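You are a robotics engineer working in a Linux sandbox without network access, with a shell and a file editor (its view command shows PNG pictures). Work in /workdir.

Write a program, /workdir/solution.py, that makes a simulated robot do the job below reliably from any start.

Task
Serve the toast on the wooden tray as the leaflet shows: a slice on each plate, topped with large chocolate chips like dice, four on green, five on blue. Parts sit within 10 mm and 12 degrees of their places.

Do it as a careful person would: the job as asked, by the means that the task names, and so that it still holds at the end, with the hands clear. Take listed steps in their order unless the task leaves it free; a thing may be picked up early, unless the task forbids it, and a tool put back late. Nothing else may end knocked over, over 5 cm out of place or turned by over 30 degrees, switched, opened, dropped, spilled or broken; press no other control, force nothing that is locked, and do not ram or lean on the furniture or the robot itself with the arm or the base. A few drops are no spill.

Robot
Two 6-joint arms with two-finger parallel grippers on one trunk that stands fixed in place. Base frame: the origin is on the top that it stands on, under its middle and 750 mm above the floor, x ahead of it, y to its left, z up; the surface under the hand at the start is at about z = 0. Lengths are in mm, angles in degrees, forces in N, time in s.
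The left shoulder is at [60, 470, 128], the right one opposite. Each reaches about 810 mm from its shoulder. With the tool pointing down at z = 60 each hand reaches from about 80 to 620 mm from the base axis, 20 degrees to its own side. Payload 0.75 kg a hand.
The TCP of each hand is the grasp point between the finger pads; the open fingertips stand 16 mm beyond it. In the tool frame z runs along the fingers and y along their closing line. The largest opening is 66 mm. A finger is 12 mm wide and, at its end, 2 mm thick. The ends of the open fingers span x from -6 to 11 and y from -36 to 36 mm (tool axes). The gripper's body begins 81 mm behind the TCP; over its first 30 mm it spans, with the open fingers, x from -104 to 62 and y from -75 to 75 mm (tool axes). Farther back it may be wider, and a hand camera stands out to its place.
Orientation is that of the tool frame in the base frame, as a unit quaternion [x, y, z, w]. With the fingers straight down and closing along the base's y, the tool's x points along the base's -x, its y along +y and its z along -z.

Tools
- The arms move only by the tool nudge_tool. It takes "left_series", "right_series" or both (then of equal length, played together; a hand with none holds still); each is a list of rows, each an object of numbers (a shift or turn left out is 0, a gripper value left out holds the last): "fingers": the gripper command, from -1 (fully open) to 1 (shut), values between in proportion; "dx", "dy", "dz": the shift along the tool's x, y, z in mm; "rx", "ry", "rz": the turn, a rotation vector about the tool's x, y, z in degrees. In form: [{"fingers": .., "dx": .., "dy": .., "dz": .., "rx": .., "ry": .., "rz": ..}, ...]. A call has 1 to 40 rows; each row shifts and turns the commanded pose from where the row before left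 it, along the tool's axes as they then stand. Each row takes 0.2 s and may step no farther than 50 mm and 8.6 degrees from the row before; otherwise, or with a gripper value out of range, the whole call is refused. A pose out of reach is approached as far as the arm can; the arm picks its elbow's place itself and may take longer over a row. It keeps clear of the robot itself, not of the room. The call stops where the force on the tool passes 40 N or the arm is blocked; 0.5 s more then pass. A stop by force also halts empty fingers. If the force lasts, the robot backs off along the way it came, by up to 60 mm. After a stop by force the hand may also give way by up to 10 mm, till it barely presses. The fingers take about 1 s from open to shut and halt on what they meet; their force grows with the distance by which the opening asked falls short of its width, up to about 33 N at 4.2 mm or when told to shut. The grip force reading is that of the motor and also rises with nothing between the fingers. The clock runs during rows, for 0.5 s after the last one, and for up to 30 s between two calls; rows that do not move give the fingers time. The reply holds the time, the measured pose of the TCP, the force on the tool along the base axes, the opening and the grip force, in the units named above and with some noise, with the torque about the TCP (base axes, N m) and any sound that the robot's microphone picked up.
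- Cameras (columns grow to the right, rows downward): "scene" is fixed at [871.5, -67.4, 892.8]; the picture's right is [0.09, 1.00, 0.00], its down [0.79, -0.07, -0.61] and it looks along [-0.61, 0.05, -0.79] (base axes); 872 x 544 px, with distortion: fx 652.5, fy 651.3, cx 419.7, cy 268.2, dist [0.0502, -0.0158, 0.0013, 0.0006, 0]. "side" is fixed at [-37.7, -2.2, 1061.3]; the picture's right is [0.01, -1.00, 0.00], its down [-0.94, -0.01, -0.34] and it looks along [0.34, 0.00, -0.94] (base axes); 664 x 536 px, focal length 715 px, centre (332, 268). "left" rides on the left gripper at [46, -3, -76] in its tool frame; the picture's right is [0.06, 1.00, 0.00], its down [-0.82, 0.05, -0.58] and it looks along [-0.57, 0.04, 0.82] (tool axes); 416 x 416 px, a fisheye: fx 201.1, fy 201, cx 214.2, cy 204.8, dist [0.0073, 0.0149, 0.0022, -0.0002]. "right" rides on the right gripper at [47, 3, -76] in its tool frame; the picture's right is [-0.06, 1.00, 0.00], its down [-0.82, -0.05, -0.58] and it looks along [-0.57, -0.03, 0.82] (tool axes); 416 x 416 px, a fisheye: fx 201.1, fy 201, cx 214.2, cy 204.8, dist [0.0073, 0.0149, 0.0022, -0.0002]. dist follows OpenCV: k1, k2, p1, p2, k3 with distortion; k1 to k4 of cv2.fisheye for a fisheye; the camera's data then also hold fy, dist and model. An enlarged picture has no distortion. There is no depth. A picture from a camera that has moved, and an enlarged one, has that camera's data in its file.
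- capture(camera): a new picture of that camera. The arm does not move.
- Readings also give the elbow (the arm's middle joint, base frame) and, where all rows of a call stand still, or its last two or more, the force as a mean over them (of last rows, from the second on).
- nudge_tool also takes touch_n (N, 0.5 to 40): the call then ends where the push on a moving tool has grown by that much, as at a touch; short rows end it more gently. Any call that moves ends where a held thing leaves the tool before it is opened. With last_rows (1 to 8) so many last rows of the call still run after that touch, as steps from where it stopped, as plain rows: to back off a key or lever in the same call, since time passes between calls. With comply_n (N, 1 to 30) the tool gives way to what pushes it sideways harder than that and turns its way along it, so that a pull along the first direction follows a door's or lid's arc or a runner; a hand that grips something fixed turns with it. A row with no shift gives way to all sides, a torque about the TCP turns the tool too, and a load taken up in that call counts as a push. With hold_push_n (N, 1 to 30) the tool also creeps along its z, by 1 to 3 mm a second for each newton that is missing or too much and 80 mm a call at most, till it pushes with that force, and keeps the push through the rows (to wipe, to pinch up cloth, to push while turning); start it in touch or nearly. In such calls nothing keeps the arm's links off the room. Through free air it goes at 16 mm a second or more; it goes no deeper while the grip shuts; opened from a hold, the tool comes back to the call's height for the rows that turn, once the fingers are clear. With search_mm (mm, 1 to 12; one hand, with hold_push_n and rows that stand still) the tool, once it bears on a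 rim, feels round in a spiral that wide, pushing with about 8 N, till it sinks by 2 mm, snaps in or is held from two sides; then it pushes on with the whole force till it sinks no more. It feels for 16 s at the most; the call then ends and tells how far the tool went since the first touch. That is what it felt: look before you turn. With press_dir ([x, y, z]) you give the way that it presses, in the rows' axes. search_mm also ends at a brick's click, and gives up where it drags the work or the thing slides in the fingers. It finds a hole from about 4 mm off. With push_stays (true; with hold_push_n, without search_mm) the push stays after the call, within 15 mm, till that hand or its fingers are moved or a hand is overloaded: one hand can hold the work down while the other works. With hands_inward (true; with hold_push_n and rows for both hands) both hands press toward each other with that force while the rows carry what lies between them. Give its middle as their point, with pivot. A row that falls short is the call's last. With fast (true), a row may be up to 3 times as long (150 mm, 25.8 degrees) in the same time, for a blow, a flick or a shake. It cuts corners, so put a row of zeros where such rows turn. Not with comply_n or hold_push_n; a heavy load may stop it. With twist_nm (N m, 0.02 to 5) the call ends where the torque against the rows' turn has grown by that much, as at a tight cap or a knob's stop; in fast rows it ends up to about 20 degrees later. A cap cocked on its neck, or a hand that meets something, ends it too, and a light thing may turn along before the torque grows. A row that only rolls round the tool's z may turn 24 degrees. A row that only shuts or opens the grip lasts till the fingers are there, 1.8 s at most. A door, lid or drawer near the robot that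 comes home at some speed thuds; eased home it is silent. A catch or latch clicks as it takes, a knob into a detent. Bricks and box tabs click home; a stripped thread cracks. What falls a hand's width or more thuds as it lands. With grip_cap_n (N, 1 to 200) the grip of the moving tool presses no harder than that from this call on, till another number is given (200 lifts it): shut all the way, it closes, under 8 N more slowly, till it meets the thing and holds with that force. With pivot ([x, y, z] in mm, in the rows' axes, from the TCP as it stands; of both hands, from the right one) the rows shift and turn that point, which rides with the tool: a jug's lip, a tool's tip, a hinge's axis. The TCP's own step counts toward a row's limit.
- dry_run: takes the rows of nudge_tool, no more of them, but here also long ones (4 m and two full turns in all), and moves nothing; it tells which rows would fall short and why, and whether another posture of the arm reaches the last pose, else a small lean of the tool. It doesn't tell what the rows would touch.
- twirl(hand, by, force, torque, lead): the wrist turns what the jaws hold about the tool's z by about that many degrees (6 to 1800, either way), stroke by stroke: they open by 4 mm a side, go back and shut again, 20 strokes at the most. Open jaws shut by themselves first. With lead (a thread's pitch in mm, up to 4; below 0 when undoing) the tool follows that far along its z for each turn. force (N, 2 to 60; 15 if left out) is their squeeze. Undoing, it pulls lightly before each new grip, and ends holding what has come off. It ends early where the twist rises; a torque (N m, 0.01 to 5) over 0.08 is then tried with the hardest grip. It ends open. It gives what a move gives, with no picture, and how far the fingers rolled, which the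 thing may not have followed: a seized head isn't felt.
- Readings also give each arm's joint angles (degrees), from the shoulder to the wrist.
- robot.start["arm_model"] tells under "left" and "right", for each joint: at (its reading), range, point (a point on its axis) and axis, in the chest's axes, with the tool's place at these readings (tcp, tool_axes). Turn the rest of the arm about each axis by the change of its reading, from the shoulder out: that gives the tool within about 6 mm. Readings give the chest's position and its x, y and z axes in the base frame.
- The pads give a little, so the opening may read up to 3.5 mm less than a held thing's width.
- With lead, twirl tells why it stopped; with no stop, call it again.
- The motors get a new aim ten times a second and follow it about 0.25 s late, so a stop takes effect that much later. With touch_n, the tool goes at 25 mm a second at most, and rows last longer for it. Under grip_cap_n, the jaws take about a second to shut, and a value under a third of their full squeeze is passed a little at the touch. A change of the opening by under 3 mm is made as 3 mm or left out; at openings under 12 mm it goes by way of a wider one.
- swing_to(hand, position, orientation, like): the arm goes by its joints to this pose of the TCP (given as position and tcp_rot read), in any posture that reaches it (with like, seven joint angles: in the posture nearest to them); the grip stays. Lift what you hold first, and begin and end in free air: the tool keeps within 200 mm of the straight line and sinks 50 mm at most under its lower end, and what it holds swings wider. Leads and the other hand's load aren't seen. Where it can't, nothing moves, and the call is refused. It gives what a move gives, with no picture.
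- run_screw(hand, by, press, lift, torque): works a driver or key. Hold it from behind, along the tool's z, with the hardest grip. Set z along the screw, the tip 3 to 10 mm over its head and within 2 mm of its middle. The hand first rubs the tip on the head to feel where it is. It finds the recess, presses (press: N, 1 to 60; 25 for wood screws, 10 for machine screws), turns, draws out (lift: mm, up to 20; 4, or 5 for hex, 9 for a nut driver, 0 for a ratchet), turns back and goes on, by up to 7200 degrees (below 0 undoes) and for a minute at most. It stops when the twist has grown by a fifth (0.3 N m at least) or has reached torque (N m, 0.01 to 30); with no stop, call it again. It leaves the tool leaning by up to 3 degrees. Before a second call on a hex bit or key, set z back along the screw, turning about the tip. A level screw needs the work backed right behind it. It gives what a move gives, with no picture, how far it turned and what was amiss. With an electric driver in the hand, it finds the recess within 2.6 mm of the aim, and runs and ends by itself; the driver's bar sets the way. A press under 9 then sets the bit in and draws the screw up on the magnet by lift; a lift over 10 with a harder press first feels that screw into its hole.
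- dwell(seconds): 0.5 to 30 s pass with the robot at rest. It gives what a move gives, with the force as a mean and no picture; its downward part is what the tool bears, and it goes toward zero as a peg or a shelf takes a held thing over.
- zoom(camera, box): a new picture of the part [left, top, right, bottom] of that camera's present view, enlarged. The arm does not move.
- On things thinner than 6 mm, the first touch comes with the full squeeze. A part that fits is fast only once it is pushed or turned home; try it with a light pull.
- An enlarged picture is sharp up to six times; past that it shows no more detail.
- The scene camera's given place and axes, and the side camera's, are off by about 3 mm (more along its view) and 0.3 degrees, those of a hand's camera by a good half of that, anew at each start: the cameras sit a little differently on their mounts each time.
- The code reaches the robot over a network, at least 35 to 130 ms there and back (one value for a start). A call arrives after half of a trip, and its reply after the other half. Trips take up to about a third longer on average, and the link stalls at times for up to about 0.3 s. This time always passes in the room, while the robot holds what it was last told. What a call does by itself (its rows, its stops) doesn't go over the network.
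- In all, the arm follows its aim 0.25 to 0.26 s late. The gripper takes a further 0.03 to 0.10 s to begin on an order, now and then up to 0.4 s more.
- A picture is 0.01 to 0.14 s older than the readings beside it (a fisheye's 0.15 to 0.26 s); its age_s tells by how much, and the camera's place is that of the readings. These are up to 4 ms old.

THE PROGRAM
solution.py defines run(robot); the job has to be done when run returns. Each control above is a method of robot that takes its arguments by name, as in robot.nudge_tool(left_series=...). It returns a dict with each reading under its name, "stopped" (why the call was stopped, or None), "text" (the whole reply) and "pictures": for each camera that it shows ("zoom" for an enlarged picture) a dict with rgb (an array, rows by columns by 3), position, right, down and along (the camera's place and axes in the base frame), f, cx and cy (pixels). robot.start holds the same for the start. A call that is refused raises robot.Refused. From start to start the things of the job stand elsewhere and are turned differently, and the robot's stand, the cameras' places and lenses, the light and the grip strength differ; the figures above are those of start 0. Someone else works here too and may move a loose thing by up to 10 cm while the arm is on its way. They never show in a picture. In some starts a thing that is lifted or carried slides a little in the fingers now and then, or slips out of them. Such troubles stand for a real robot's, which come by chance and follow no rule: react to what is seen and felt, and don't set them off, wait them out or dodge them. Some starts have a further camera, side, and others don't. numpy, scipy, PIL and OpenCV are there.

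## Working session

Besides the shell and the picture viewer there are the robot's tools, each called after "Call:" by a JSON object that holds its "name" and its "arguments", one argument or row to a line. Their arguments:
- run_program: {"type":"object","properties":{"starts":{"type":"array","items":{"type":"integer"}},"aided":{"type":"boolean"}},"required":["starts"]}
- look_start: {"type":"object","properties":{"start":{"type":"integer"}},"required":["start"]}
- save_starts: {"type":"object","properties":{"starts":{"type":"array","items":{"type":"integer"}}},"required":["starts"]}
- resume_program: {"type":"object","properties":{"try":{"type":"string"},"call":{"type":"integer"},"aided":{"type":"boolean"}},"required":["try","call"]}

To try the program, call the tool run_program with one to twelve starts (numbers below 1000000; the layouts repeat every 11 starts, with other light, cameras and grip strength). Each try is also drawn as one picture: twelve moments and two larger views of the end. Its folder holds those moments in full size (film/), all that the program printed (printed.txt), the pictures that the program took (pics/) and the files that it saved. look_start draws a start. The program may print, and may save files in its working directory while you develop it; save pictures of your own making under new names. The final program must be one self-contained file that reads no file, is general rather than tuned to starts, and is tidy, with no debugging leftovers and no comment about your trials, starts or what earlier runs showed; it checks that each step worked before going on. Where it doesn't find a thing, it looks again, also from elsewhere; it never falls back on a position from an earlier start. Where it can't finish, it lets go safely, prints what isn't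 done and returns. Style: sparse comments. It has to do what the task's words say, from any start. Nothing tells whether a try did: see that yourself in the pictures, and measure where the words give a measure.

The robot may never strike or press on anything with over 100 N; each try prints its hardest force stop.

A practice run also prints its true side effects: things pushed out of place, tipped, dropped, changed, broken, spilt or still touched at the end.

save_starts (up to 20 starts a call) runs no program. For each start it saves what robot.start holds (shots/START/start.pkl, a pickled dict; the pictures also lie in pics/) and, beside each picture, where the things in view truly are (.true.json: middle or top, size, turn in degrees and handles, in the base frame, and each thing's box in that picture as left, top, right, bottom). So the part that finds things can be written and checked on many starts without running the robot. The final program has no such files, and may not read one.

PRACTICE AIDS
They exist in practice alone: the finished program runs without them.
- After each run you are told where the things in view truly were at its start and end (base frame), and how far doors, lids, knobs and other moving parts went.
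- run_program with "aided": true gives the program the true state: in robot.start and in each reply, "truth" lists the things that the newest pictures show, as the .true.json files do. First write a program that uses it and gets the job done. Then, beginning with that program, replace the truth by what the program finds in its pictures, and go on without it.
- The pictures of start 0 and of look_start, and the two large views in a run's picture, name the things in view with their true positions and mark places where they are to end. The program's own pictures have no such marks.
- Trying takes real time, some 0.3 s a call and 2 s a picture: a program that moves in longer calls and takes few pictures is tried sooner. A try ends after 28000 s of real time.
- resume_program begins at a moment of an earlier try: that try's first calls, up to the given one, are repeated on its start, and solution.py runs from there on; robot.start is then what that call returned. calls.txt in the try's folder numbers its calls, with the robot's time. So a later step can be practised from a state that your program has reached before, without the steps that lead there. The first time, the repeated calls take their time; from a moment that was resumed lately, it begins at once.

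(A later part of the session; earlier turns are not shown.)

View /workdir/pics/m.png

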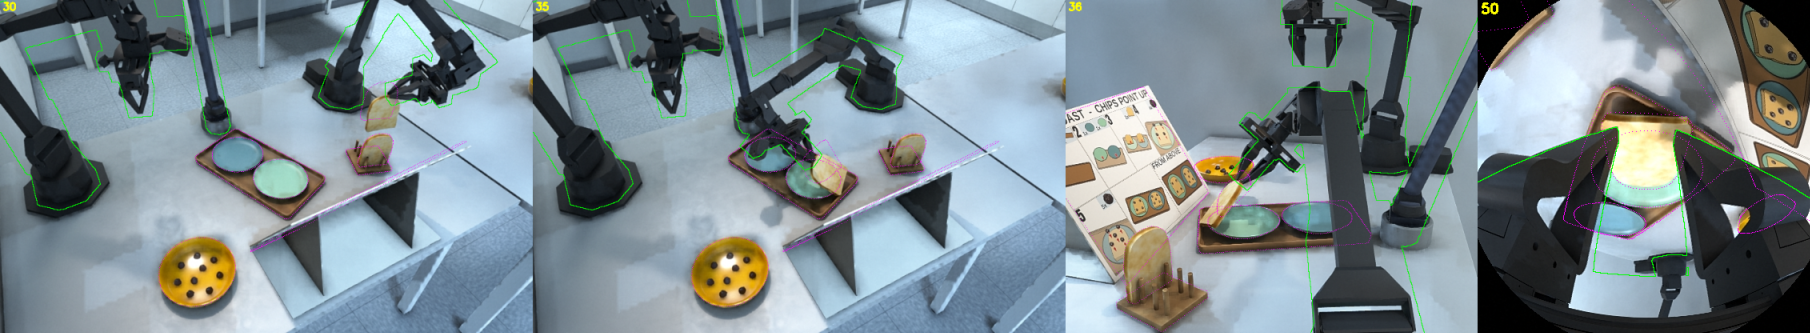

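```bash
cd /workdir && cat build.sh && wc -l src/* && cat src/10_geometry.py src/20_things.py
```

```text
#!/bin/bash
# ./build.sh final | ./build.sh dev [extra files]
cd /workdir
if [ "$1" = final ]; then cat src/*.py > solution.py
else shift; cat src/*.py "$@" dev/hooks.py > solution.py; fi
python3 -m py_compile solution.py && wc -l solution.py
  180 src/10_geometry.py
  179 src/20_things.py
  295 src/30_vision.py
  248 src/40_arm.py
  214 src/50_scene.py
  111 src/60_room.py
   97 src/65_grips.py
  683 src/70_job.py
 2007 total
"""Serve toast on the tray: two plates, a slice on each, and chocolate chips like dice.

Poses are 4x4 matrices; lengths are in mm and angles in degrees.
"""
import collections
import contextlib
import functools
import itertools
import math
import time

import cv2
import numpy as np
from scipy.spatial.transform import Rotation


class Trouble(Exception):
    """A step did not work."""


# Geometry

def move(x=0.0, y=0.0, z=0.0):
    T = np.eye(4)
    T[:3, 3] = x, y, z
    return T


def turn(i, j, angle):
    T = np.eye(4)
    T[i, i] = T[j, j] = math.cos(math.radians(angle))
    T[j, i] = math.sin(math.radians(angle))
    T[i, j] = -T[j, i]
    return T


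def Rx(angle):
    return turn(1, 2, angle)


def Ry(angle):
    return turn(2, 0, angle)


def Rz(angle):
    return turn(0, 1, angle)


def inv(T):
    U = np.eye(4)
    U[:3, :3] = T[:3, :3].T
    U[:3, 3] = -U[:3, :3] @ T[:3, 3]
    return U


def twist(v):
    T = move(*v[:3])
    T[:3, :3] = cv2.Rodrigues(np.radians(v[3:6]))[0]
    return T


def untwist(T):
    return np.r_[T[:3, 3], Rotation.from_matrix(T[:3, :3]).as_rotvec(degrees=True)]


def apply(T, points):
    return np.asarray(points) @ T[:3, :3].T + T[:3, 3]


def norm(v):
    return np.linalg.norm(v, axis=-1)


def unit(v):
    return v / (norm(v)[..., None] + 1e-12)


def at_most(length, v):
    return unit(v) * min(length, norm(v))


def bearing(v):
    return math.degrees(math.atan2(v[1], v[0]))


def tilt(T):
    return math.degrees(math.acos(min(1.0, max(-1.0, T[2, 2]))))


def wrap(angle):
    return (angle + 180) % 360 - 180


def ring(radius, z, count=72):
    a = (np.arange(count) + 0.5) * 2 * np.pi / count
    return np.c_[radius * np.cos(a), radius * np.sin(a), np.full(count, z)]


def rounded(half_x, half_y, radius, z):
    points = ring(radius, z, 32)
    return points + np.sign(points) * [half_x - radius, half_y - radius, 0]


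def grid(xs, ys, zs):
    return np.stack(np.meshgrid(xs, ys, zs, indexing='ij'), -1).reshape(-1, 3).astype(float)


def linearise(function, x, states):
    value = function(x)
    slope = np.zeros((len(value), len(x)))
    for i in states:
        y = x.copy()
        y[i] += 0.01
        slope[:, i] = (function(y) - value) / 0.01
    return value, slope


class Belief:
    """One Gaussian over the errors of the arms, the cameras and the things' places."""

    def __init__(self):
        self.x = np.zeros(0)
        self.P = np.zeros((0, 0))

    def add(self, sigma):
        index = len(self.x) + np.arange(len(sigma))
        self.x = np.pad(self.x, (0, len(sigma)))
        self.P = np.pad(self.P, (0, len(sigma)))
        self.loosen(index, sigma)
        return index

    def loosen(self, index, sigma):
        self.P[index, index] += np.square(sigma)

    def fade(self, index, keep, sigma):
        self.x[index] *= keep
        self.P[index] *= keep
        self.P[:, index] *= keep
        self.loosen(index, np.multiply(sigma, math.sqrt(1 - keep ** 2)))

    def spread(self, miss, states):
        value, slope = linearise(miss, self.x, states)
        return value, slope @ self.P @ slope.T

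    def surprise(self, miss, states, weight):
        value, spread = self.spread(miss, states)
        return value @ np.linalg.solve(np.eye(len(value)) + weight @ spread, weight @ value)

    def fuse(self, miss, states, weight):
        x = self.x
        for _ in range(3):
            value, slope = linearise(miss, x, states)
            cross = self.P @ slope.T
            gain = cross @ np.linalg.solve(np.eye(len(value)) + weight @ slope @ cross, weight)
            x = self.x - gain @ (value + slope @ (self.x - x))
        self.x = x
        self.P -= gain @ cross.T
        self.P = (self.P + self.P.T) / 2


class Frame:
    """An uncertain pose that rides on a parent: the room (None), an arm or another frame."""

    def __init__(self, belief, pose, sigma, parent=None):
        self.belief = belief
        self.index = belief.add(np.zeros(6))
        self.put(pose, sigma, parent)

    def put(self, pose, sigma, parent=None):
        self.parent = parent
        self.rest = inv(parent.at()) @ pose if parent else pose
        self.belief.fade(self.index, 0, sigma)

    def at(self, x=None):
        x = self.belief.x if x is None else x
        pose = self.rest @ twist(x[self.index])
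        return self.parent.at(x) @ pose if self.parent else pose

    def states(self):
        return set(self.index) | (self.parent.states() if self.parent else set())


# The things

TRAY_FLOOR = 5.0
PLATE_RADIUS = 75.0
PLATE_RIM = 17.0
SLICE_ON_PLATE = 18.0
SLICE_THICKNESS = 12.0
SLICE_SIDE = np.array([(0, 57.4), (16, 55.3), (27, 49.6), (34.5, 42), (39, 30), (42.5, 10),
                       (43, -43), (42, -49), (37.5, -52.6)])
SLICE_OUTLINE = np.vstack([SLICE_SIDE, SLICE_SIDE[:0:-1] * [-1, 1]])
SLICE_IN_RACK = [move(x, 0, 64.6) @ Rz(90) @ Rx(90) for x in (-26, 26)]
BOARD = Rz(-90) @ Rx(60)
# Strips across the leaflet: how far up, from where and to where.
BOARD_PRINTED = [(42, 62, 192), (92, 62, 192), (62, -85, 35), (92, -80, 40), (195, -190, -112)]
BOARD_BLANK = [(15, -90, 205), (125, -90, 50), (125, -205, -145), (150, -205, 95),
               (240, -205, 205)]

# The leaflet's plan: plates along the tray, chips about a slice's middle.
PLATE_PLACES = {'green': -81.0, 'blue': 81.0}
CORNERS = [(-24, 27), (24, 27), (-24, -27), (24, -27)]
CHIP_PLACES = {'green': CORNERS, 'blue': [(0, 0)] + CORNERS}

RESTING = np.array([1, 1, 0, 0, 0, 0.5])
LEVEL = np.array([0, 0, 0.3, 0.15, 0.15, 0])
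ASKEW = np.array([0, 0, 6, 5, 5, 0])


def solid(pose, half, radius=0.0):
    """A box about the pose whose upright edges are rounded."""
    return pose, np.array(half, float), radius


def disc(radius, z):
    points = grid(np.arange(-radius, radius + 1, 5), np.arange(-radius, radius + 1, 5), [z])
    return points[norm(points[:, :2]) <= radius]


def within(outline, point):
    return cv2.pointPolygonTest(cv2.convexHull(np.float32(outline[:, :2])), point[:2], False) > 0


class Thing(Frame):
    hulls = ()
    solids = ()
    marks = None
    yaws = (0,)
    symmetric = False
    colour = 'wood'
    rank = 0
    floor = 0.0
    contrast = 0.68
    lies_on = ()
    play = LEVEL + 10 * RESTING

    def __init__(self, belief, name):
        super().__init__(belief, np.eye(4), np.zeros(6))
        self.name = name
        self.known = self.handled = False
        self.hues = []
        self.chips = []
        self.toppled = []
        self.tried = []

    def shapes(self):
        return self.hulls

    def template(self):
        """Groups of points that show the thing's colour (1) or do not (-1)."""
        return [(self.marks, 1)]

    def ground(self, spot):
        return np.r_[spot, self.floor]

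    def corners(self, pose):
        return apply(pose, self.hulls[0][::3])

    def held(self):
        return isinstance(self.parent, Arm)

    def sure(self):
        return self.known and np.sqrt(self.belief.P.diagonal()[self.index[:2]].max()) < 4.5


class Tray(Thing):
    hulls = [np.vstack([rounded(172.5, 92.5, 15, 15.5), rounded(169.5, 89.5, 12, 0)])]
    solids = [solid(move(0, y, 8.5), (172.5, 3.5, 8.5)) for y in (-89, 89)]
    solids += [solid(move(x, 0, 8.5), (3.5, 92.5, 8.5)) for x in (-169, 169)]
    marks = grid(np.arange(-170, 171, 5), np.arange(-90, 91, 5), [10])
    yaws = range(-88, 90, 4)
    floor = TRAY_FLOOR
    contrast = 0.42


class Plate(Thing):
    hulls = [np.vstack([ring(PLATE_RADIUS, 17.5), ring(50, 0)])]
    solids = [solid(move(z=9.5), (75, 75, 9.5), 75)]
    marks = disc(75, 15)
    symmetric = True
    colour = 'glaze'
    rank = 1
    floor = 15.0
    lies_on = (Tray,)
    play = np.array([10, 10, 1, 1, 1, 0])

    def ground(self, spot):
        return np.r_[spot, 8 + 13 * (norm(spot) / PLATE_RADIUS) ** 2.4]


class Dish(Thing):
    hulls = [np.vstack([ring(82, 30), ring(68, 3)])]
    solids = [solid(move(z=15.5), (83, 83, 15.5), 83)]
    marks = disc(80, 25)
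    symmetric = True
    colour = 'yellow'
    rank = 1
    floor = 4.2
    play = LEVEL + [10, 10, 0, 0, 0, 0]

    def ground(self, spot):
        return np.r_[spot, self.floor + max(0, norm(spot) - 66)]


class Slice(Thing):
    hulls = [np.array([(x, y, z) for x, y in SLICE_OUTLINE for z in (-5.5, 5.5)])]
    solids = [solid(move(y=2.4), (43, 55, 6), 6)]
    marks = np.array([point for point in disc(70, 5) if within(SLICE_OUTLINE, point)])
    yaws = range(0, 360, 10)
    colour = 'toast'
    rank = 2
    floor = SLICE_THICKNESS / 2
    lies_on = (Tray, Plate)
    play = np.array([8, 8, 2, 3, 3, 6])


class Chip(Thing):
    hulls = [np.vstack([ring(7, 0, 16), ring(7.3, 3.5, 16), ring(5.2, 7.4, 16), [(0, 0, 10.5)]])]
    lies = [np.eye(4)] + [Rz(heading) @ Ry(121) for heading in range(0, 360, 15)]


class Table(Thing):
    hulls = [grid((-50, 680), (-560, 560), [0])]
    rank = -1
    contrast = 0.42

    def sure(self):
        return True


class Rack(Thing):
    hulls = [grid((-50, 50), (-50, 50), (0, 12))]
    solids = [solid(move(z=27.5), (50, 50, 27.5))]
    yaws = range(-90, 90, 6)
    rank = 3
    slices = ()

    def filled(self):
        return [s for s in self.slices if s.parent is self]

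    def shapes(self):
        return self.hulls + [apply(s.rest, s.hulls[0]) for s in self.filled()]

    def template(self):
        faces = Slice.marks[Slice.marks[:, 1] % 25 == 0] * [1, 1, 0]
        base = grid(range(-45, 46, 10), range(-45, 46, 10), [10])
        return [(np.vstack([base] + [apply(s.rest, faces) for s in self.filled()]), 1)]


class Leaflet(Thing):
    hulls = [apply(BOARD, grid((-210, 210), (0, 305), (0, -3)))]
    solids = [solid(BOARD @ move(0, 152, -50), (210, 155, 50))]
    yaws = range(-15, 16, 3)
    colour = 'print'
    rank = 4

    def template(self):
        return [(apply(BOARD, [(u, v, 0) for v, a, b in strips for u in range(a, b, 5)]), sign)
                for strips, sign in ((BOARD_PRINTED, 1), (BOARD_BLANK, -1))]
```

```bash
cd /workdir && cat src/30_vision.py
```

```text
# Pictures

def silhouette(points, step):
    """Points along the outline of a convex body as seen from the origin, and their tangents."""
    rays = unit(points)
    axis = unit(rays.mean(0))
    for _ in range(60):
        worst = np.argmin(rays @ axis)
        if rays[worst] @ axis > 0.15:
            break
        axis = unit(axis + 0.1 * rays[worst])
    across = unit(np.cross(axis, np.eye(3)[np.argmin(abs(axis))]))
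    flat = np.c_[rays @ across, rays @ np.cross(axis, across)]
    flat /= np.maximum(rays @ axis, 0.02)[:, None]
    order = cv2.convexHull(np.float32(1000 * flat), returnPoints=False)[:, 0]
    corners = points[np.r_[order, order[0]]]
    sides = np.diff(corners, axis=0)
    ends = np.r_[0, np.cumsum(norm(sides))]
    along = np.arange(step / 2, ends[-1], step)
    side = np.searchsorted(ends, along) - 1
    tangents = unit(sides)[side]
    return corners[side] + tangents * (along - ends[side])[:, None], tangents


def sample(image, pixels):
    pixels = np.float32(pixels)
    return cv2.remap(image, pixels[..., 0], pixels[..., 1], cv2.INTER_LINEAR)


def camera_pose(picture):
    u, _, v = np.linalg.svd(np.c_[picture['right'], picture['down'], picture['along']])
    pose = move(*picture['position'])
    pose[:3, :3] = u @ v
    return pose


class Camera(Frame):
    def __init__(self, belief, name, pose, sigma, arm=None):
        super().__init__(belief, pose, sigma, arm)
        self.name = name
        self.white = None


class View:
    """A picture as colour maps that shadows change little."""

    def __init__(self, camera, picture):
        self.camera = camera
        self.lens = picture
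        rgb = cv2.GaussianBlur(np.float32(picture['rgb']), (0, 0), 0.7)
        self.bright = rgb.max(2)
        self.pale = np.clip((rgb[..., 0] - 215) / 40, 0, 1)
        self.glare = np.float32(rgb.min(2) > 240)
        self.inside = np.zeros(self.bright.shape, np.uint8)
        self.inside[2:-2, 2:-2] = 1
        if picture.get('model') == 'fisheye':
            rows, columns = np.indices(self.bright.shape)
            far = np.hypot(columns - picture['cx'], rows - picture['cy']) > 1.07 * picture['f']
            self.inside[far] = 0
        log = np.log(rgb + 8)
        green = log[..., 1] - (log[..., 0] + log[..., 2]) / 2
        warm = (log[..., 0] - log[..., 2]) / 2
        if camera.white is None:
            grey = (self.bright > 90) & (abs(green) < 0.1) & (abs(warm) < 0.25)
            likeness = grey * (1 + self.cover([apply(inv(camera.at()), Table.hulls[0])], 0))
            camera.white = [np.median(c[likeness == likeness.max()]) for c in (green, warm)]
        self.green = green - np.float32(camera.white[0])
        self.warm = warm - np.float32(camera.white[1])
        self.glaze = self.green - np.maximum(self.warm, self.warm / 4)
        self.on_tray = self.bare_tray = 0

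    def toast(self, pale):
        wood = np.clip((0.24 * self.warm - self.green) / 0.03, 0, 1) * self.bare_tray
        return (2 * self.warm - self.green + pale / 4) * (1 - wood)

    def colour(self, name):
        """About 1 on a thing of that colour and 0 around it."""
        if name == 'glaze':
            return np.clip(self.glaze, -0.1, 0.2) / 0.1
        if name == 'yellow':
            return np.clip(self.warm, 0, 0.7) / 0.5
        if name == 'toast':
            return np.clip(self.toast(self.pale), -0.3, 1.2) / 0.4
        if name == 'dark':
            return 1 - np.minimum(self.bright, 200) / 100
        return np.clip(self.warm, -0.1, 0.45) / 0.3

    def evidence(self, name):
        """From -1 where the colour is not that one to 1 where it is."""
        if name == 'glaze':
            burnt_out = np.minimum(self.bright - 250, 0) / 15
            level = np.maximum((self.glaze - 0.05 + 0.08 * self.on_tray) / 0.04, burnt_out)
        elif name == 'yellow':
            level = np.minimum((self.green - 0.11) / 0.05, (self.warm - 0.2) / 0.1)
        elif name == 'toast':
            level = (self.toast(self.pale * self.on_tray) - 0.12) / 0.12
        elif name == 'print':
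            level = (cv2.morphologyEx(self.warm, cv2.MORPH_CLOSE, np.ones((9, 9))) - 0.21) / 0.07
        else:
            level = (self.warm - 0.17) / 0.08
        return np.clip(level, -1, 1)

    def pixels(self, points):
        lens = self.lens
        k = lens.get('dist')
        if lens.get('model') == 'fisheye':
            r = np.hypot(points[:, 0], points[:, 1]) + 1e-9
            t = np.arctan2(r, points[:, 2])
            t *= np.polyval([k[3], k[2], k[1], k[0], 1], t * t)
            flat = points[:, :2] * (t / r)[:, None]
        else:
            flat = np.clip(points[:, :2] / np.maximum(points[:, 2:], 1), -5, 5)
            if k is not None:
                a, b = flat.T
                r = np.minimum(a * a + b * b, 2)
                gain = np.polyval([k[4], k[1], k[0], 1], r) + 2 * (k[2] * b + k[3] * a)
                flat = flat * gain[:, None] + r[:, None] * [k[3], k[2]]
        return flat * [lens['f'], lens.get('fy', lens['f'])] + [lens['cx'], lens['cy']]

    def cover(self, bodies, margin):
        """The pixels on convex bodies, which are given in the camera's frame."""
        mask = np.zeros_like(self.inside)
        for body in bodies:
            if unit(body)[:, 2].max() > 0.1:
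                outline = np.int32(np.round(self.pixels(silhouette(body, 4)[0])))
                cv2.fillPoly(mask, [outline], 1)
                if margin:
                    cv2.polylines(mask, [outline], True, 1, 2 * margin)
        return mask

    def outline(self, hulls, pose):
        """Outline points in the thing's frame, with their pixels and outward normals."""
        bodies = [apply(pose, hull) for hull in hulls]
        parts = []
        for body in bodies:
            points, tangents = silhouette(body, 1.0)
            pixels = self.pixels(points)
            steps = self.pixels(points + tangents) - pixels
            keep = np.diff(np.floor(np.cumsum(norm(steps)) / 3), prepend=0) > 0
            others = [other for other in bodies if other is not body]
            free = self.inside > self.cover(others, 2)
            keep &= sample(np.float32(free), pixels[None])[0] > 0.99
            parts.append((points[keep], pixels[keep], unit(steps[keep])[:, ::-1] * [1, -1]))
        points, pixels, normals = map(np.vstack, zip(*parts))
        return apply(inv(pose), points), pixels, normals


def find_edges(colour, usable, pixels, normals, reach):
    """How far along each normal the colour falls off; NaN where it does not."""
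    offsets = np.arange(-reach - 4, reach + 4.1, 0.5)
    lines = pixels[:, None] + offsets[:, None] * normals[:, None]
    taps = np.arange(-6, 7)
    kernel = -np.sign(taps) if reach > 4 else -taps * np.exp(-taps ** 2 / 10)
    kernel = np.float32(kernel / kernel[kernel > 0].sum())[None]
    fall = cv2.filter2D(sample(colour, lines), -1, kernel, borderType=cv2.BORDER_REPLICATE)
    clear = cv2.erode(sample(usable, lines), np.ones((1, 9))) > 0.99
    score = np.minimum(fall, 1.5) * (1 - 0.3 * abs(offsets) / reach)
    score[~clear | (abs(offsets) > reach)] = 0
    rows = np.arange(len(pixels))
    best = np.clip(score.argmax(1), 4, len(offsets) - 5)
    found = score[rows, best] > 0.35
    best += np.argmax([fall[rows, best + d] for d in range(-3, 4)], 0) - 3
    a, b, c = (fall[rows, best + d] for d in (-1, 0, 1))
    peak = offsets[best] + np.clip((a - c) / np.minimum(a - 2 * b + c, -1e-6), -2, 2) / 4
    return np.where(found, peak, np.nan), clear[:, len(offsets) // 2]


# Support is the share of the visible outline that edges bear out, glare counting neither way;
# count is its length in points.
Fit = collections.namedtuple('Fit', 'pose information support count')


def fit_outline(view, thing, pose, spread, usable):
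    """Fit a thing's pose in the camera's frame to the edges in the picture."""
    hulls, colour = thing.shapes(), view.colour(thing.colour)
    prior = np.linalg.inv(spread)
    shift, reach = np.zeros(6), None
    for last in range(14, -1, -1):
        points, pixels, normals = view.outline(hulls, pose @ twist(shift))
        if len(points) < 12:
            return Fit(pose, None, 0.0, 0)

        def across(v):
            return ((view.pixels(apply(pose @ twist(v), points)) - pixels) * normals).sum(1)

        slope = linearise(across, shift, range(6 - thing.symmetric))[1]
        if reach is None:
            sigma = np.sqrt(((slope @ spread) * slope).sum(1))
            reach = np.clip(np.round(2.5 * np.percentile(sigma, 80)), 5, 45)
        edges, visible = find_edges(colour, usable, pixels, normals, reach)
        found = ~np.isnan(edges)
        edges, slope = edges[found], slope[found]
        scale, step = max(reach / 4, 0.7), np.zeros(6)
        for width in (3, 2, 1.4, 1, 1):
            weight = 1 / (1 + ((edges - slope @ step) / (width * scale)) ** 2) ** 2
            weight /= scale ** 2 * max(2, weight.sum() / 60)
            information = slope.T @ (slope * weight[:, None])
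            step = np.linalg.solve(information + prior, slope.T @ (weight * edges) - prior @ shift)
        shift = shift + step
        if reach <= 3 and (abs(slope @ step) < 0.5).all():
            break
        if last < 6 or (abs(slope @ step) < reach / 3).all():
            reach = max(3, np.floor(reach * 0.6))
    common = slope.T @ weight
    information -= np.outer(common, common) / (weight.sum() + 1 / 0.3 ** 2)
    size = norm(np.vstack(hulls)).max()
    floor = np.diag(np.square([0.3] * 3 + [np.degrees(0.4 / size)] * 3))
    information = np.linalg.solve(np.eye(6) + information @ floor, information)
    credit = 0.45 * visible * sample(view.glare, pixels[None])[0]
    credit[np.flatnonzero(found)[abs(edges - slope @ step) < 1.6]] = 1
    support = credit.sum() / max(visible.sum(), 1)
    return Fit(pose @ twist(shift), information, support, visible.sum())


def search(thing, views, usable, near, reach, frame=move()):
    """The pose near another, level in the frame, whose marks fit the views' colours best."""
    cell, rim, height = 5.0, 45, near[2, 3]
    spans = np.broadcast_to(reach, 2) + rim * cell
    xs, ys = (np.arange(c - span, c + span, cell) for c, span in zip(near[:2, 3], spans))
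    plane = grid(xs, ys, [height])
    maps = [np.dstack([v.evidence(thing.colour) * u, u]) for v, u in zip(views, usable)]

    @functools.cache
    def layer(level):
        total = 0
        for view, image in zip(views, maps):
            points = apply(inv(view.camera.at()) @ frame, plane + [0, 0, level])
            total = total + sample(image, view.pixels(points).reshape(len(xs), len(ys), 2))
        return total[..., 0] / np.maximum(total[..., 1], 1)

    def agreement(marks):
        cells, levels = np.int32(np.round(marks[:, :2] / cell)), np.round(marks[:, 2])
        size, total = abs(cells).max(), 0
        for level in np.unique(levels):
            kernel = np.zeros((2 * size + 1,) * 2, np.float32)
            np.add.at(kernel, tuple(cells[levels == level].T + size), 1 / len(marks))
            total = total + cv2.filter2D(layer(level), -1, kernel)
        return total[rim:-rim, rim:-rim]

    best, pose = -np.inf, None
    for yaw in np.add(thing.yaws, bearing(near[:, 0])):
        score = np.min([sign * agreement(apply(Rz(yaw), m)) for m, sign in thing.template()], 0)
        if score.max() > best:
            i, j = np.unravel_index(score.argmax(), score.shape)
            best, pose = score.max(), move(xs[i + rim], ys[j + rim], height) @ Rz(yaw)
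    return frame @ pose, best


def round_kernel(size):
    return cv2.getStructuringElement(cv2.MORPH_ELLIPSE, (size, size))


def dark_spots(shade, contrast):
    """The middles of chip-sized dark spots in a map of log lightness with 1 mm cells."""
    shade, core = np.pad(shade, 14, 'edge'), round_kernel(15)
    inner, smooth = cv2.filter2D(shade, -1, core / core.sum()), cv2.blur(shade, (3, 3))
    steps = np.int32(np.round(ring(13, 0, 12)[:, :2]))
    around = np.sort([np.roll(smooth, step, (0, 1)) for step in steps], 0)[3]
    depth = np.minimum(cv2.morphologyEx(shade, cv2.MORPH_BLACKHAT, round_kernel(25)), 0.7)
    filled = cv2.filter2D(depth, -1, core / core.sum())
    peaks = (filled == cv2.dilate(filled, round_kernel(9))) & (around - inner > contrast)
    cells, spots = [], []
    for cell in sorted(np.argwhere(peaks[14:-14, 14:-14]) + 14, key=lambda c: -filled[tuple(c)]):
        if all(norm(cell - other) > 9 for other in cells):
            cells.append(cell)
    for i, j in cells:
        dark = np.argwhere(shade[i - 11:i + 12, j - 11:j + 12] < (around[i, j] + inner[i, j]) / 2)
        dark += [i - 11, j - 11]
        nearest = norm(dark[:, None] - cells).min(1)
        spots.append(dark[norm(dark - [i, j]) <= np.minimum(nearest, 11)].mean(0) - 14)
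    return spots


def chip_misfits(view, pose):
    """How badly the outline of a chip at this pose in the camera's frame fits each way to lie."""
    rays, steps = ring(1, 0, 32), np.arange(0, 13, 0.25)
    points = apply(pose @ move(z=4), (rays[:, None] * steps[:, None]).reshape(-1, 3))
    lightness = view.bright * np.exp(3 * view.green)
    profiles = sample(lightness, view.pixels(points).reshape(len(rays), -1, 2))
    dark = np.median(profiles[:, steps < 5])
    profiles = np.maximum.accumulate(profiles * (steps >= 4), 1)
    around = profiles[:, -1]
    edge = dark + 0.28 * (np.minimum(around, np.median(around)) - dark)
    rays, clear = rays[:, :2], around > 1.5 * dark + 5
    outline = (rays * 0.25 * (profiles < edge[:, None]).sum(1)[:, None])[clear]
    eye = inv(pose)[:3, 3]
    bodies = np.array([apply(lie, Chip.hulls[0]) for lie in Chip.lies])
    extents = ((bodies[..., :2] - bodies[..., 2:] * eye[:2] / eye[2]) @ rays.T).max(1)
    extents -= extents @ rays @ rays.T * 2 / len(rays)
    misses = (outline @ rays.T - extents[:, None]).max(2)
    free = np.c_[rays, np.ones(len(rays))][clear]
    misses -= misses @ free @ np.linalg.solve(free.T @ free + np.diag([0.1, 0.1, 30]), free.T)
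    return np.minimum(misses ** 2, 4).sum(1) / len(rays)
```

```bash
cd /workdir && cat src/40_arm.py
```

```text
# The arms

UPPER_ARM, FOREARM, HAND, BEND = 305.9, 300.0, 199.7, 11.31
JOINT_LOW = np.array([-165, -95, 35, -165, 14, -165])
JOINT_HIGH = np.array([165, 62, 160, 165, 120, 165])
DRIFT = np.array([0.12, 0.18, 0.15, 0.15, 0.15, 0.2])
FULLY_OPEN = 66.0
STILL = {'dx': 0.0}
TIP = np.array([4.3, 0.0, 16.0])
PINCH = TIP - [0, 0, 7]
HAND_BOXES = [((-30, -75, -111), (30, 75, -81)), ((-104, -22, -152), (-55, 22, -108)),
              ((40, -14, -95), (62, 14, -68)), ((-55, -35, -200), (40, 35, -111))]
LINK_BOXES = [((-35, -35, 130), (35, 35, UPPER_ARM + 35)), ((-35, -35, 0), (35, 35, FOREARM + 25))]
SHOULDER_BOX = ((-50, -45, -40), (35, 45, 130))
STANDS = [np.vstack([ring(85, 0, 8), ring(55, 130, 8)]) + [60, y, 0] for y in (-470, 470)]
STANDS += [np.vstack([ring(40, 0, 8) + [15, 0, 0], ring(20, 650, 8) - [170, 0, 0]])]


def box_points(low, high, step):
    axes = [np.linspace(a, b, int(np.ceil((b - a) / step)) + 1) for a, b in zip(low, high)]
    points = grid(*axes)
    return points[((points == low) | (points == high)).sum(1) >= 2]


HAND_POINTS = np.vstack([box_points(*box, 25) for box in HAND_BOXES])
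LINK_POINTS = [box_points(*box, 70) for box in LINK_BOXES]


def finger_pair(opening, depths):
    """Corners of both fingers at these distances behind their tips."""
    finger = np.vstack([grid((-0.4 - 0.18 * d, 9 + 0.26 * d), (0, 2.3 + 0.22 * d), [TIP[2] - d])
                        for d in depths]) + [0, opening / 2, 0]
    return [finger, finger * [1, -1, 1]]


def link_poses(base, q):
    upper = base @ Rz(q[0]) @ Ry(q[1] + BEND)
    fore = upper @ move(z=UPPER_ARM) @ Ry(q[2] - BEND)
    return upper, fore, fore @ move(z=FOREARM) @ Rz(q[3]) @ Ry(q[4]) @ Rz(q[5]) @ move(z=HAND)


def joint_angles(base, pose):
    """Out of reach they come out beyond the limits."""
    pose = inv(base) @ pose
    wrist = pose[:3, 3] - HAND * pose[:3, 2]
    c = (wrist @ wrist - UPPER_ARM ** 2 - FOREARM ** 2) / (2 * UPPER_ARM * FOREARM)
    elbow = math.acos(min(1.0, max(-1.0, c)))
    lean = 90 - bearing((norm(wrist[:2]), wrist[2]))
    lean -= bearing((UPPER_ARM + FOREARM * math.cos(elbow), FOREARM * math.sin(elbow)))
    elbow = math.degrees(elbow)
    M = inv(Rz(bearing(wrist)) @ Ry(lean + elbow)) @ pose
    return np.array([bearing(wrist), lean - BEND, elbow + BEND,
                     bearing(M[:, 2]), tilt(M), bearing((-M[2, 0], M[2, 1]))])


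def torques(q):
    """What an arm's own weight puts on each joint, in N m."""
    upper, fore, tool = link_poses(np.eye(4), q)
    elbow, wrist = fore[:3, 3], tool[:3, 3] - HAND * tool[:3, 2]
    hand = 0.9 * 90 * tool[:3, 2]
    lower = hand + 1.3 * (wrist - elbow)
    whole = lower + 2.1 * elbow
    pitch = (fore @ Rz(q[3]))[:3, 1]
    pairs = (whole, upper[:3, 1]), (lower, upper[:3, 1]), (hand, fore[:3, 2]), (hand, pitch)
    return 0.0098 * np.array([0] + [m[0] * a[1] - m[1] * a[0] for m, a in pairs] + [0])


class Arm:
    """Joint angles are those of a plain six-joint arm with the wrist bent one way only.

    Readings and commands refer to the nominal base, true poses to the shoulder as it is believed.
    """

    def __init__(self, robot, belief, side):
        self.robot, self.belief, self.side = robot, belief, side
        self.sign = 1 if side == 'left' else -1
        self.base = move(60, 470 * self.sign, 128)
        self.shoulder = Frame(belief, self.base, [4.5, 4.5, 2, 0.4, 0.4, 0])
        self.offset = belief.add([1.2, 1, 0.6, 3.5, 2, 2.5])
        self.sag = belief.add([0, 0.1, 0.1, 0.3, 0.3, 0])
        self.drift = belief.add(DRIFT)
        self.load, self.grip = None, None
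        self.q = None
        self.read(robot.start)
        self.lost()
        picture = robot.start['pictures'][side]
        self.mount = inv(self.nominal(self.q)) @ camera_pose(picture)
        self.camera = Camera(belief, side, self.at() @ self.mount, [1, 1, 2, .2, .2, .2], self)

    def nominal(self, q):
        return link_poses(self.base, q)[2]

    def links(self, q, x=None):
        return link_poses(self.shoulder.at(x), q)

    def joints(self, pose):
        return joint_angles(self.shoulder.at(), pose)

    def error(self, x, weight):
        return x[self.offset] + x[self.drift] + x[self.sag] * weight

    def angles(self, x=None):
        return self.q + self.error(self.belief.x if x is None else x, self.weight)

    def at(self, x=None):
        return self.links(self.angles(x), x)[2]

    def states(self):
        return set(np.r_[self.offset, self.sag[1:5], self.drift]) | self.shoulder.states()

    def boxes(self):
        upper, fore, tool = self.links(self.angles())
        half = self.opening / 2 + 15
        boxes = [SHOULDER_BOX, *LINK_BOXES, *HAND_BOXES, ((-20, -half, -81), (25, half, 16))]
        return list(zip([upper, upper, fore] + [tool] * 5, boxes))

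    def read(self, reply):
        pose = move(*reply[self.side + '_position'])
        pose[:3, :3] = Rotation.from_quat(reply[self.side + '_tcp_rot']).as_matrix()
        self.opening = reply[self.side + '_opening']
        self.squeeze = reply[self.side + '_gripper_force']
        self.force = np.array(reply[self.side + '_wrist_force'])
        self.adopt(pose)

    def adopt(self, reading):
        q = joint_angles(self.base, reading)
        if self.q is not None:
            self.belief.fade(self.drift, math.exp(-norm(wrap(q - self.q)) / 70), DRIFT)
        self.q, self.weight = q, torques(q)

    def lag(self, q, way):
        """How far the command has to lead the joints against sag and friction."""
        load = torques(q)[1]
        sag = np.array([0, -0.2 - 0.13 * load, -0.35, 0, -0.15, 0])
        return sag + way * [0.15, 0.13 + 0.083 * abs(load), 0.4, 0.1, 0.25, 0.1]

    def lost(self):
        """After a stop, the robot's commanded pose is known only roughly."""
        self.way, self.bias = np.zeros(6), np.zeros(6)
        self.aim = self.nominal(self.q + self.lag(self.q, self.way))
        self.synced = False

    def sync(self):
        if not self.synced:
            orientation = Rotation.from_matrix(self.aim[:3, :3]).as_quat().tolist()
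            try:
                self.read(self.robot.swing_to(hand=self.side, position=self.aim[:3, 3].tolist(),
                                              orientation=orientation))
                self.synced = True
            except self.robot.Refused:
                pass

    def order(self, rows, **options):
        reply = self.robot.nudge_tool(**{self.side + '_series': rows}, **options)
        self.read(reply)
        if reply['stopped']:
            self.lost()
        return reply['stopped']

    def send(self, rows):
        for i in range(0, len(rows), 40):
            if reason := self.order(rows[i:i + 40]):
                raise Trouble(reason)

    def rows_to(self, aim):
        count = 1 + int(max(norm(untwist(inv(self.aim) @ aim).reshape(2, 3)) / [45, 8]))
        rows = []
        for left in range(count, 0, -1):
            step = untwist(inv(self.aim) @ aim) / left
            rows.append(dict(zip(('dx', 'dy', 'dz', 'rx', 'ry', 'rz'), step.tolist())))
            self.aim = self.aim @ twist(step)
        return rows

    def follow(self, path, opening=None):
        """Go through true joint angles, one row each."""
        rows, last = [], self.q
        for angles in path:
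            wanted = angles - self.error(self.belief.x, torques(angles))
            self.way = np.clip(self.way + (wanted - last) / 0.08, -1, 1)
            rows += self.rows_to(self.nominal(wanted + self.lag(wanted, self.way) + self.bias))
            last = wanted
        if opening is not None:
            rows[0]['fingers'] = 1 - 2 * opening / FULLY_OPEN
        self.send(rows + [STILL])
        self.bias = np.clip(self.bias + 0.8 * (last - self.q), -2, 2)

    def line(self, start, end, step):
        """Joint angles along a straight move that eases in and out."""
        shift, spin = end[:3, 3] - start[:3, 3], untwist(inv(start) @ end)[3:]
        count = 1 + int(1.3 * max(norm(shift), 5 * norm(spin)) / step)
        return [self.joints(move(*t * shift) @ start @ twist(np.r_[0, 0, 0, t * spin]))
                for t in eased(count)]

    def slide(self, pose, step=12, opening=None):
        self.follow(self.line(self.at(), pose, step), opening)

    def settle(self, pose, within=0.8):
        for _ in range(4):
            if norm(self.at()[:3, 3] - pose[:3, 3]) < within:
                break
            self.slide(pose)

    def arrive(self, pose, within=0.8):
        """Stop a little short first, so that friction is met the same way at the end."""
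        gap = self.at()[:3, 3] - pose[:3, 3]
        if norm(gap) > 9:
            self.slide(move(*6 * unit(gap)) @ pose)
        self.slide(pose)
        self.settle(pose, within)

    def lower(self, pose):
        """Come down to a pose on a hard floor, or to the floor if that is met first."""
        for _ in range(3):
            self.slide(pose)
            if self.at()[2, 3] < pose[2, 3] + 1 or self.force[2] > 3.5:
                break
        self.relax()

    def relax(self):
        """Stop leaning on whatever the hand has met."""
        for _ in range(3):
            if norm(self.force) < 4:
                break
            aim = move(*at_most(2, self.force / 4)) @ self.aim
            self.bias += joint_angles(self.base, aim) - joint_angles(self.base, self.aim)
            self.send(self.rows_to(aim) + [STILL])

    def fingers(self, opening, force=None):
        options = {'grip_cap_n': force} if force else {}
        self.order([{'fingers': 1 - 2 * opening / FULLY_OPEN}, STILL], **options)

    def hold(self):
        """The force on what is between the fingers, once it has come to rest."""
        forces = []
        while len(forces) < 3 or np.ptp(forces[-3:]) > 2 and len(forces) < 10:
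            self.order([STILL])
            forces.append(self.squeeze if self.opening > 1 else 0)
        return np.mean(forces[-3:])

    def holding(self):
        return self.opening > 1 and (self.squeeze > 1 or self.hold() > 0.5)


def eased(count):
    t = np.arange(1, count + 1) / count
    return t - 0.4 * np.sin(2 * np.pi * t) / (2 * np.pi)
```

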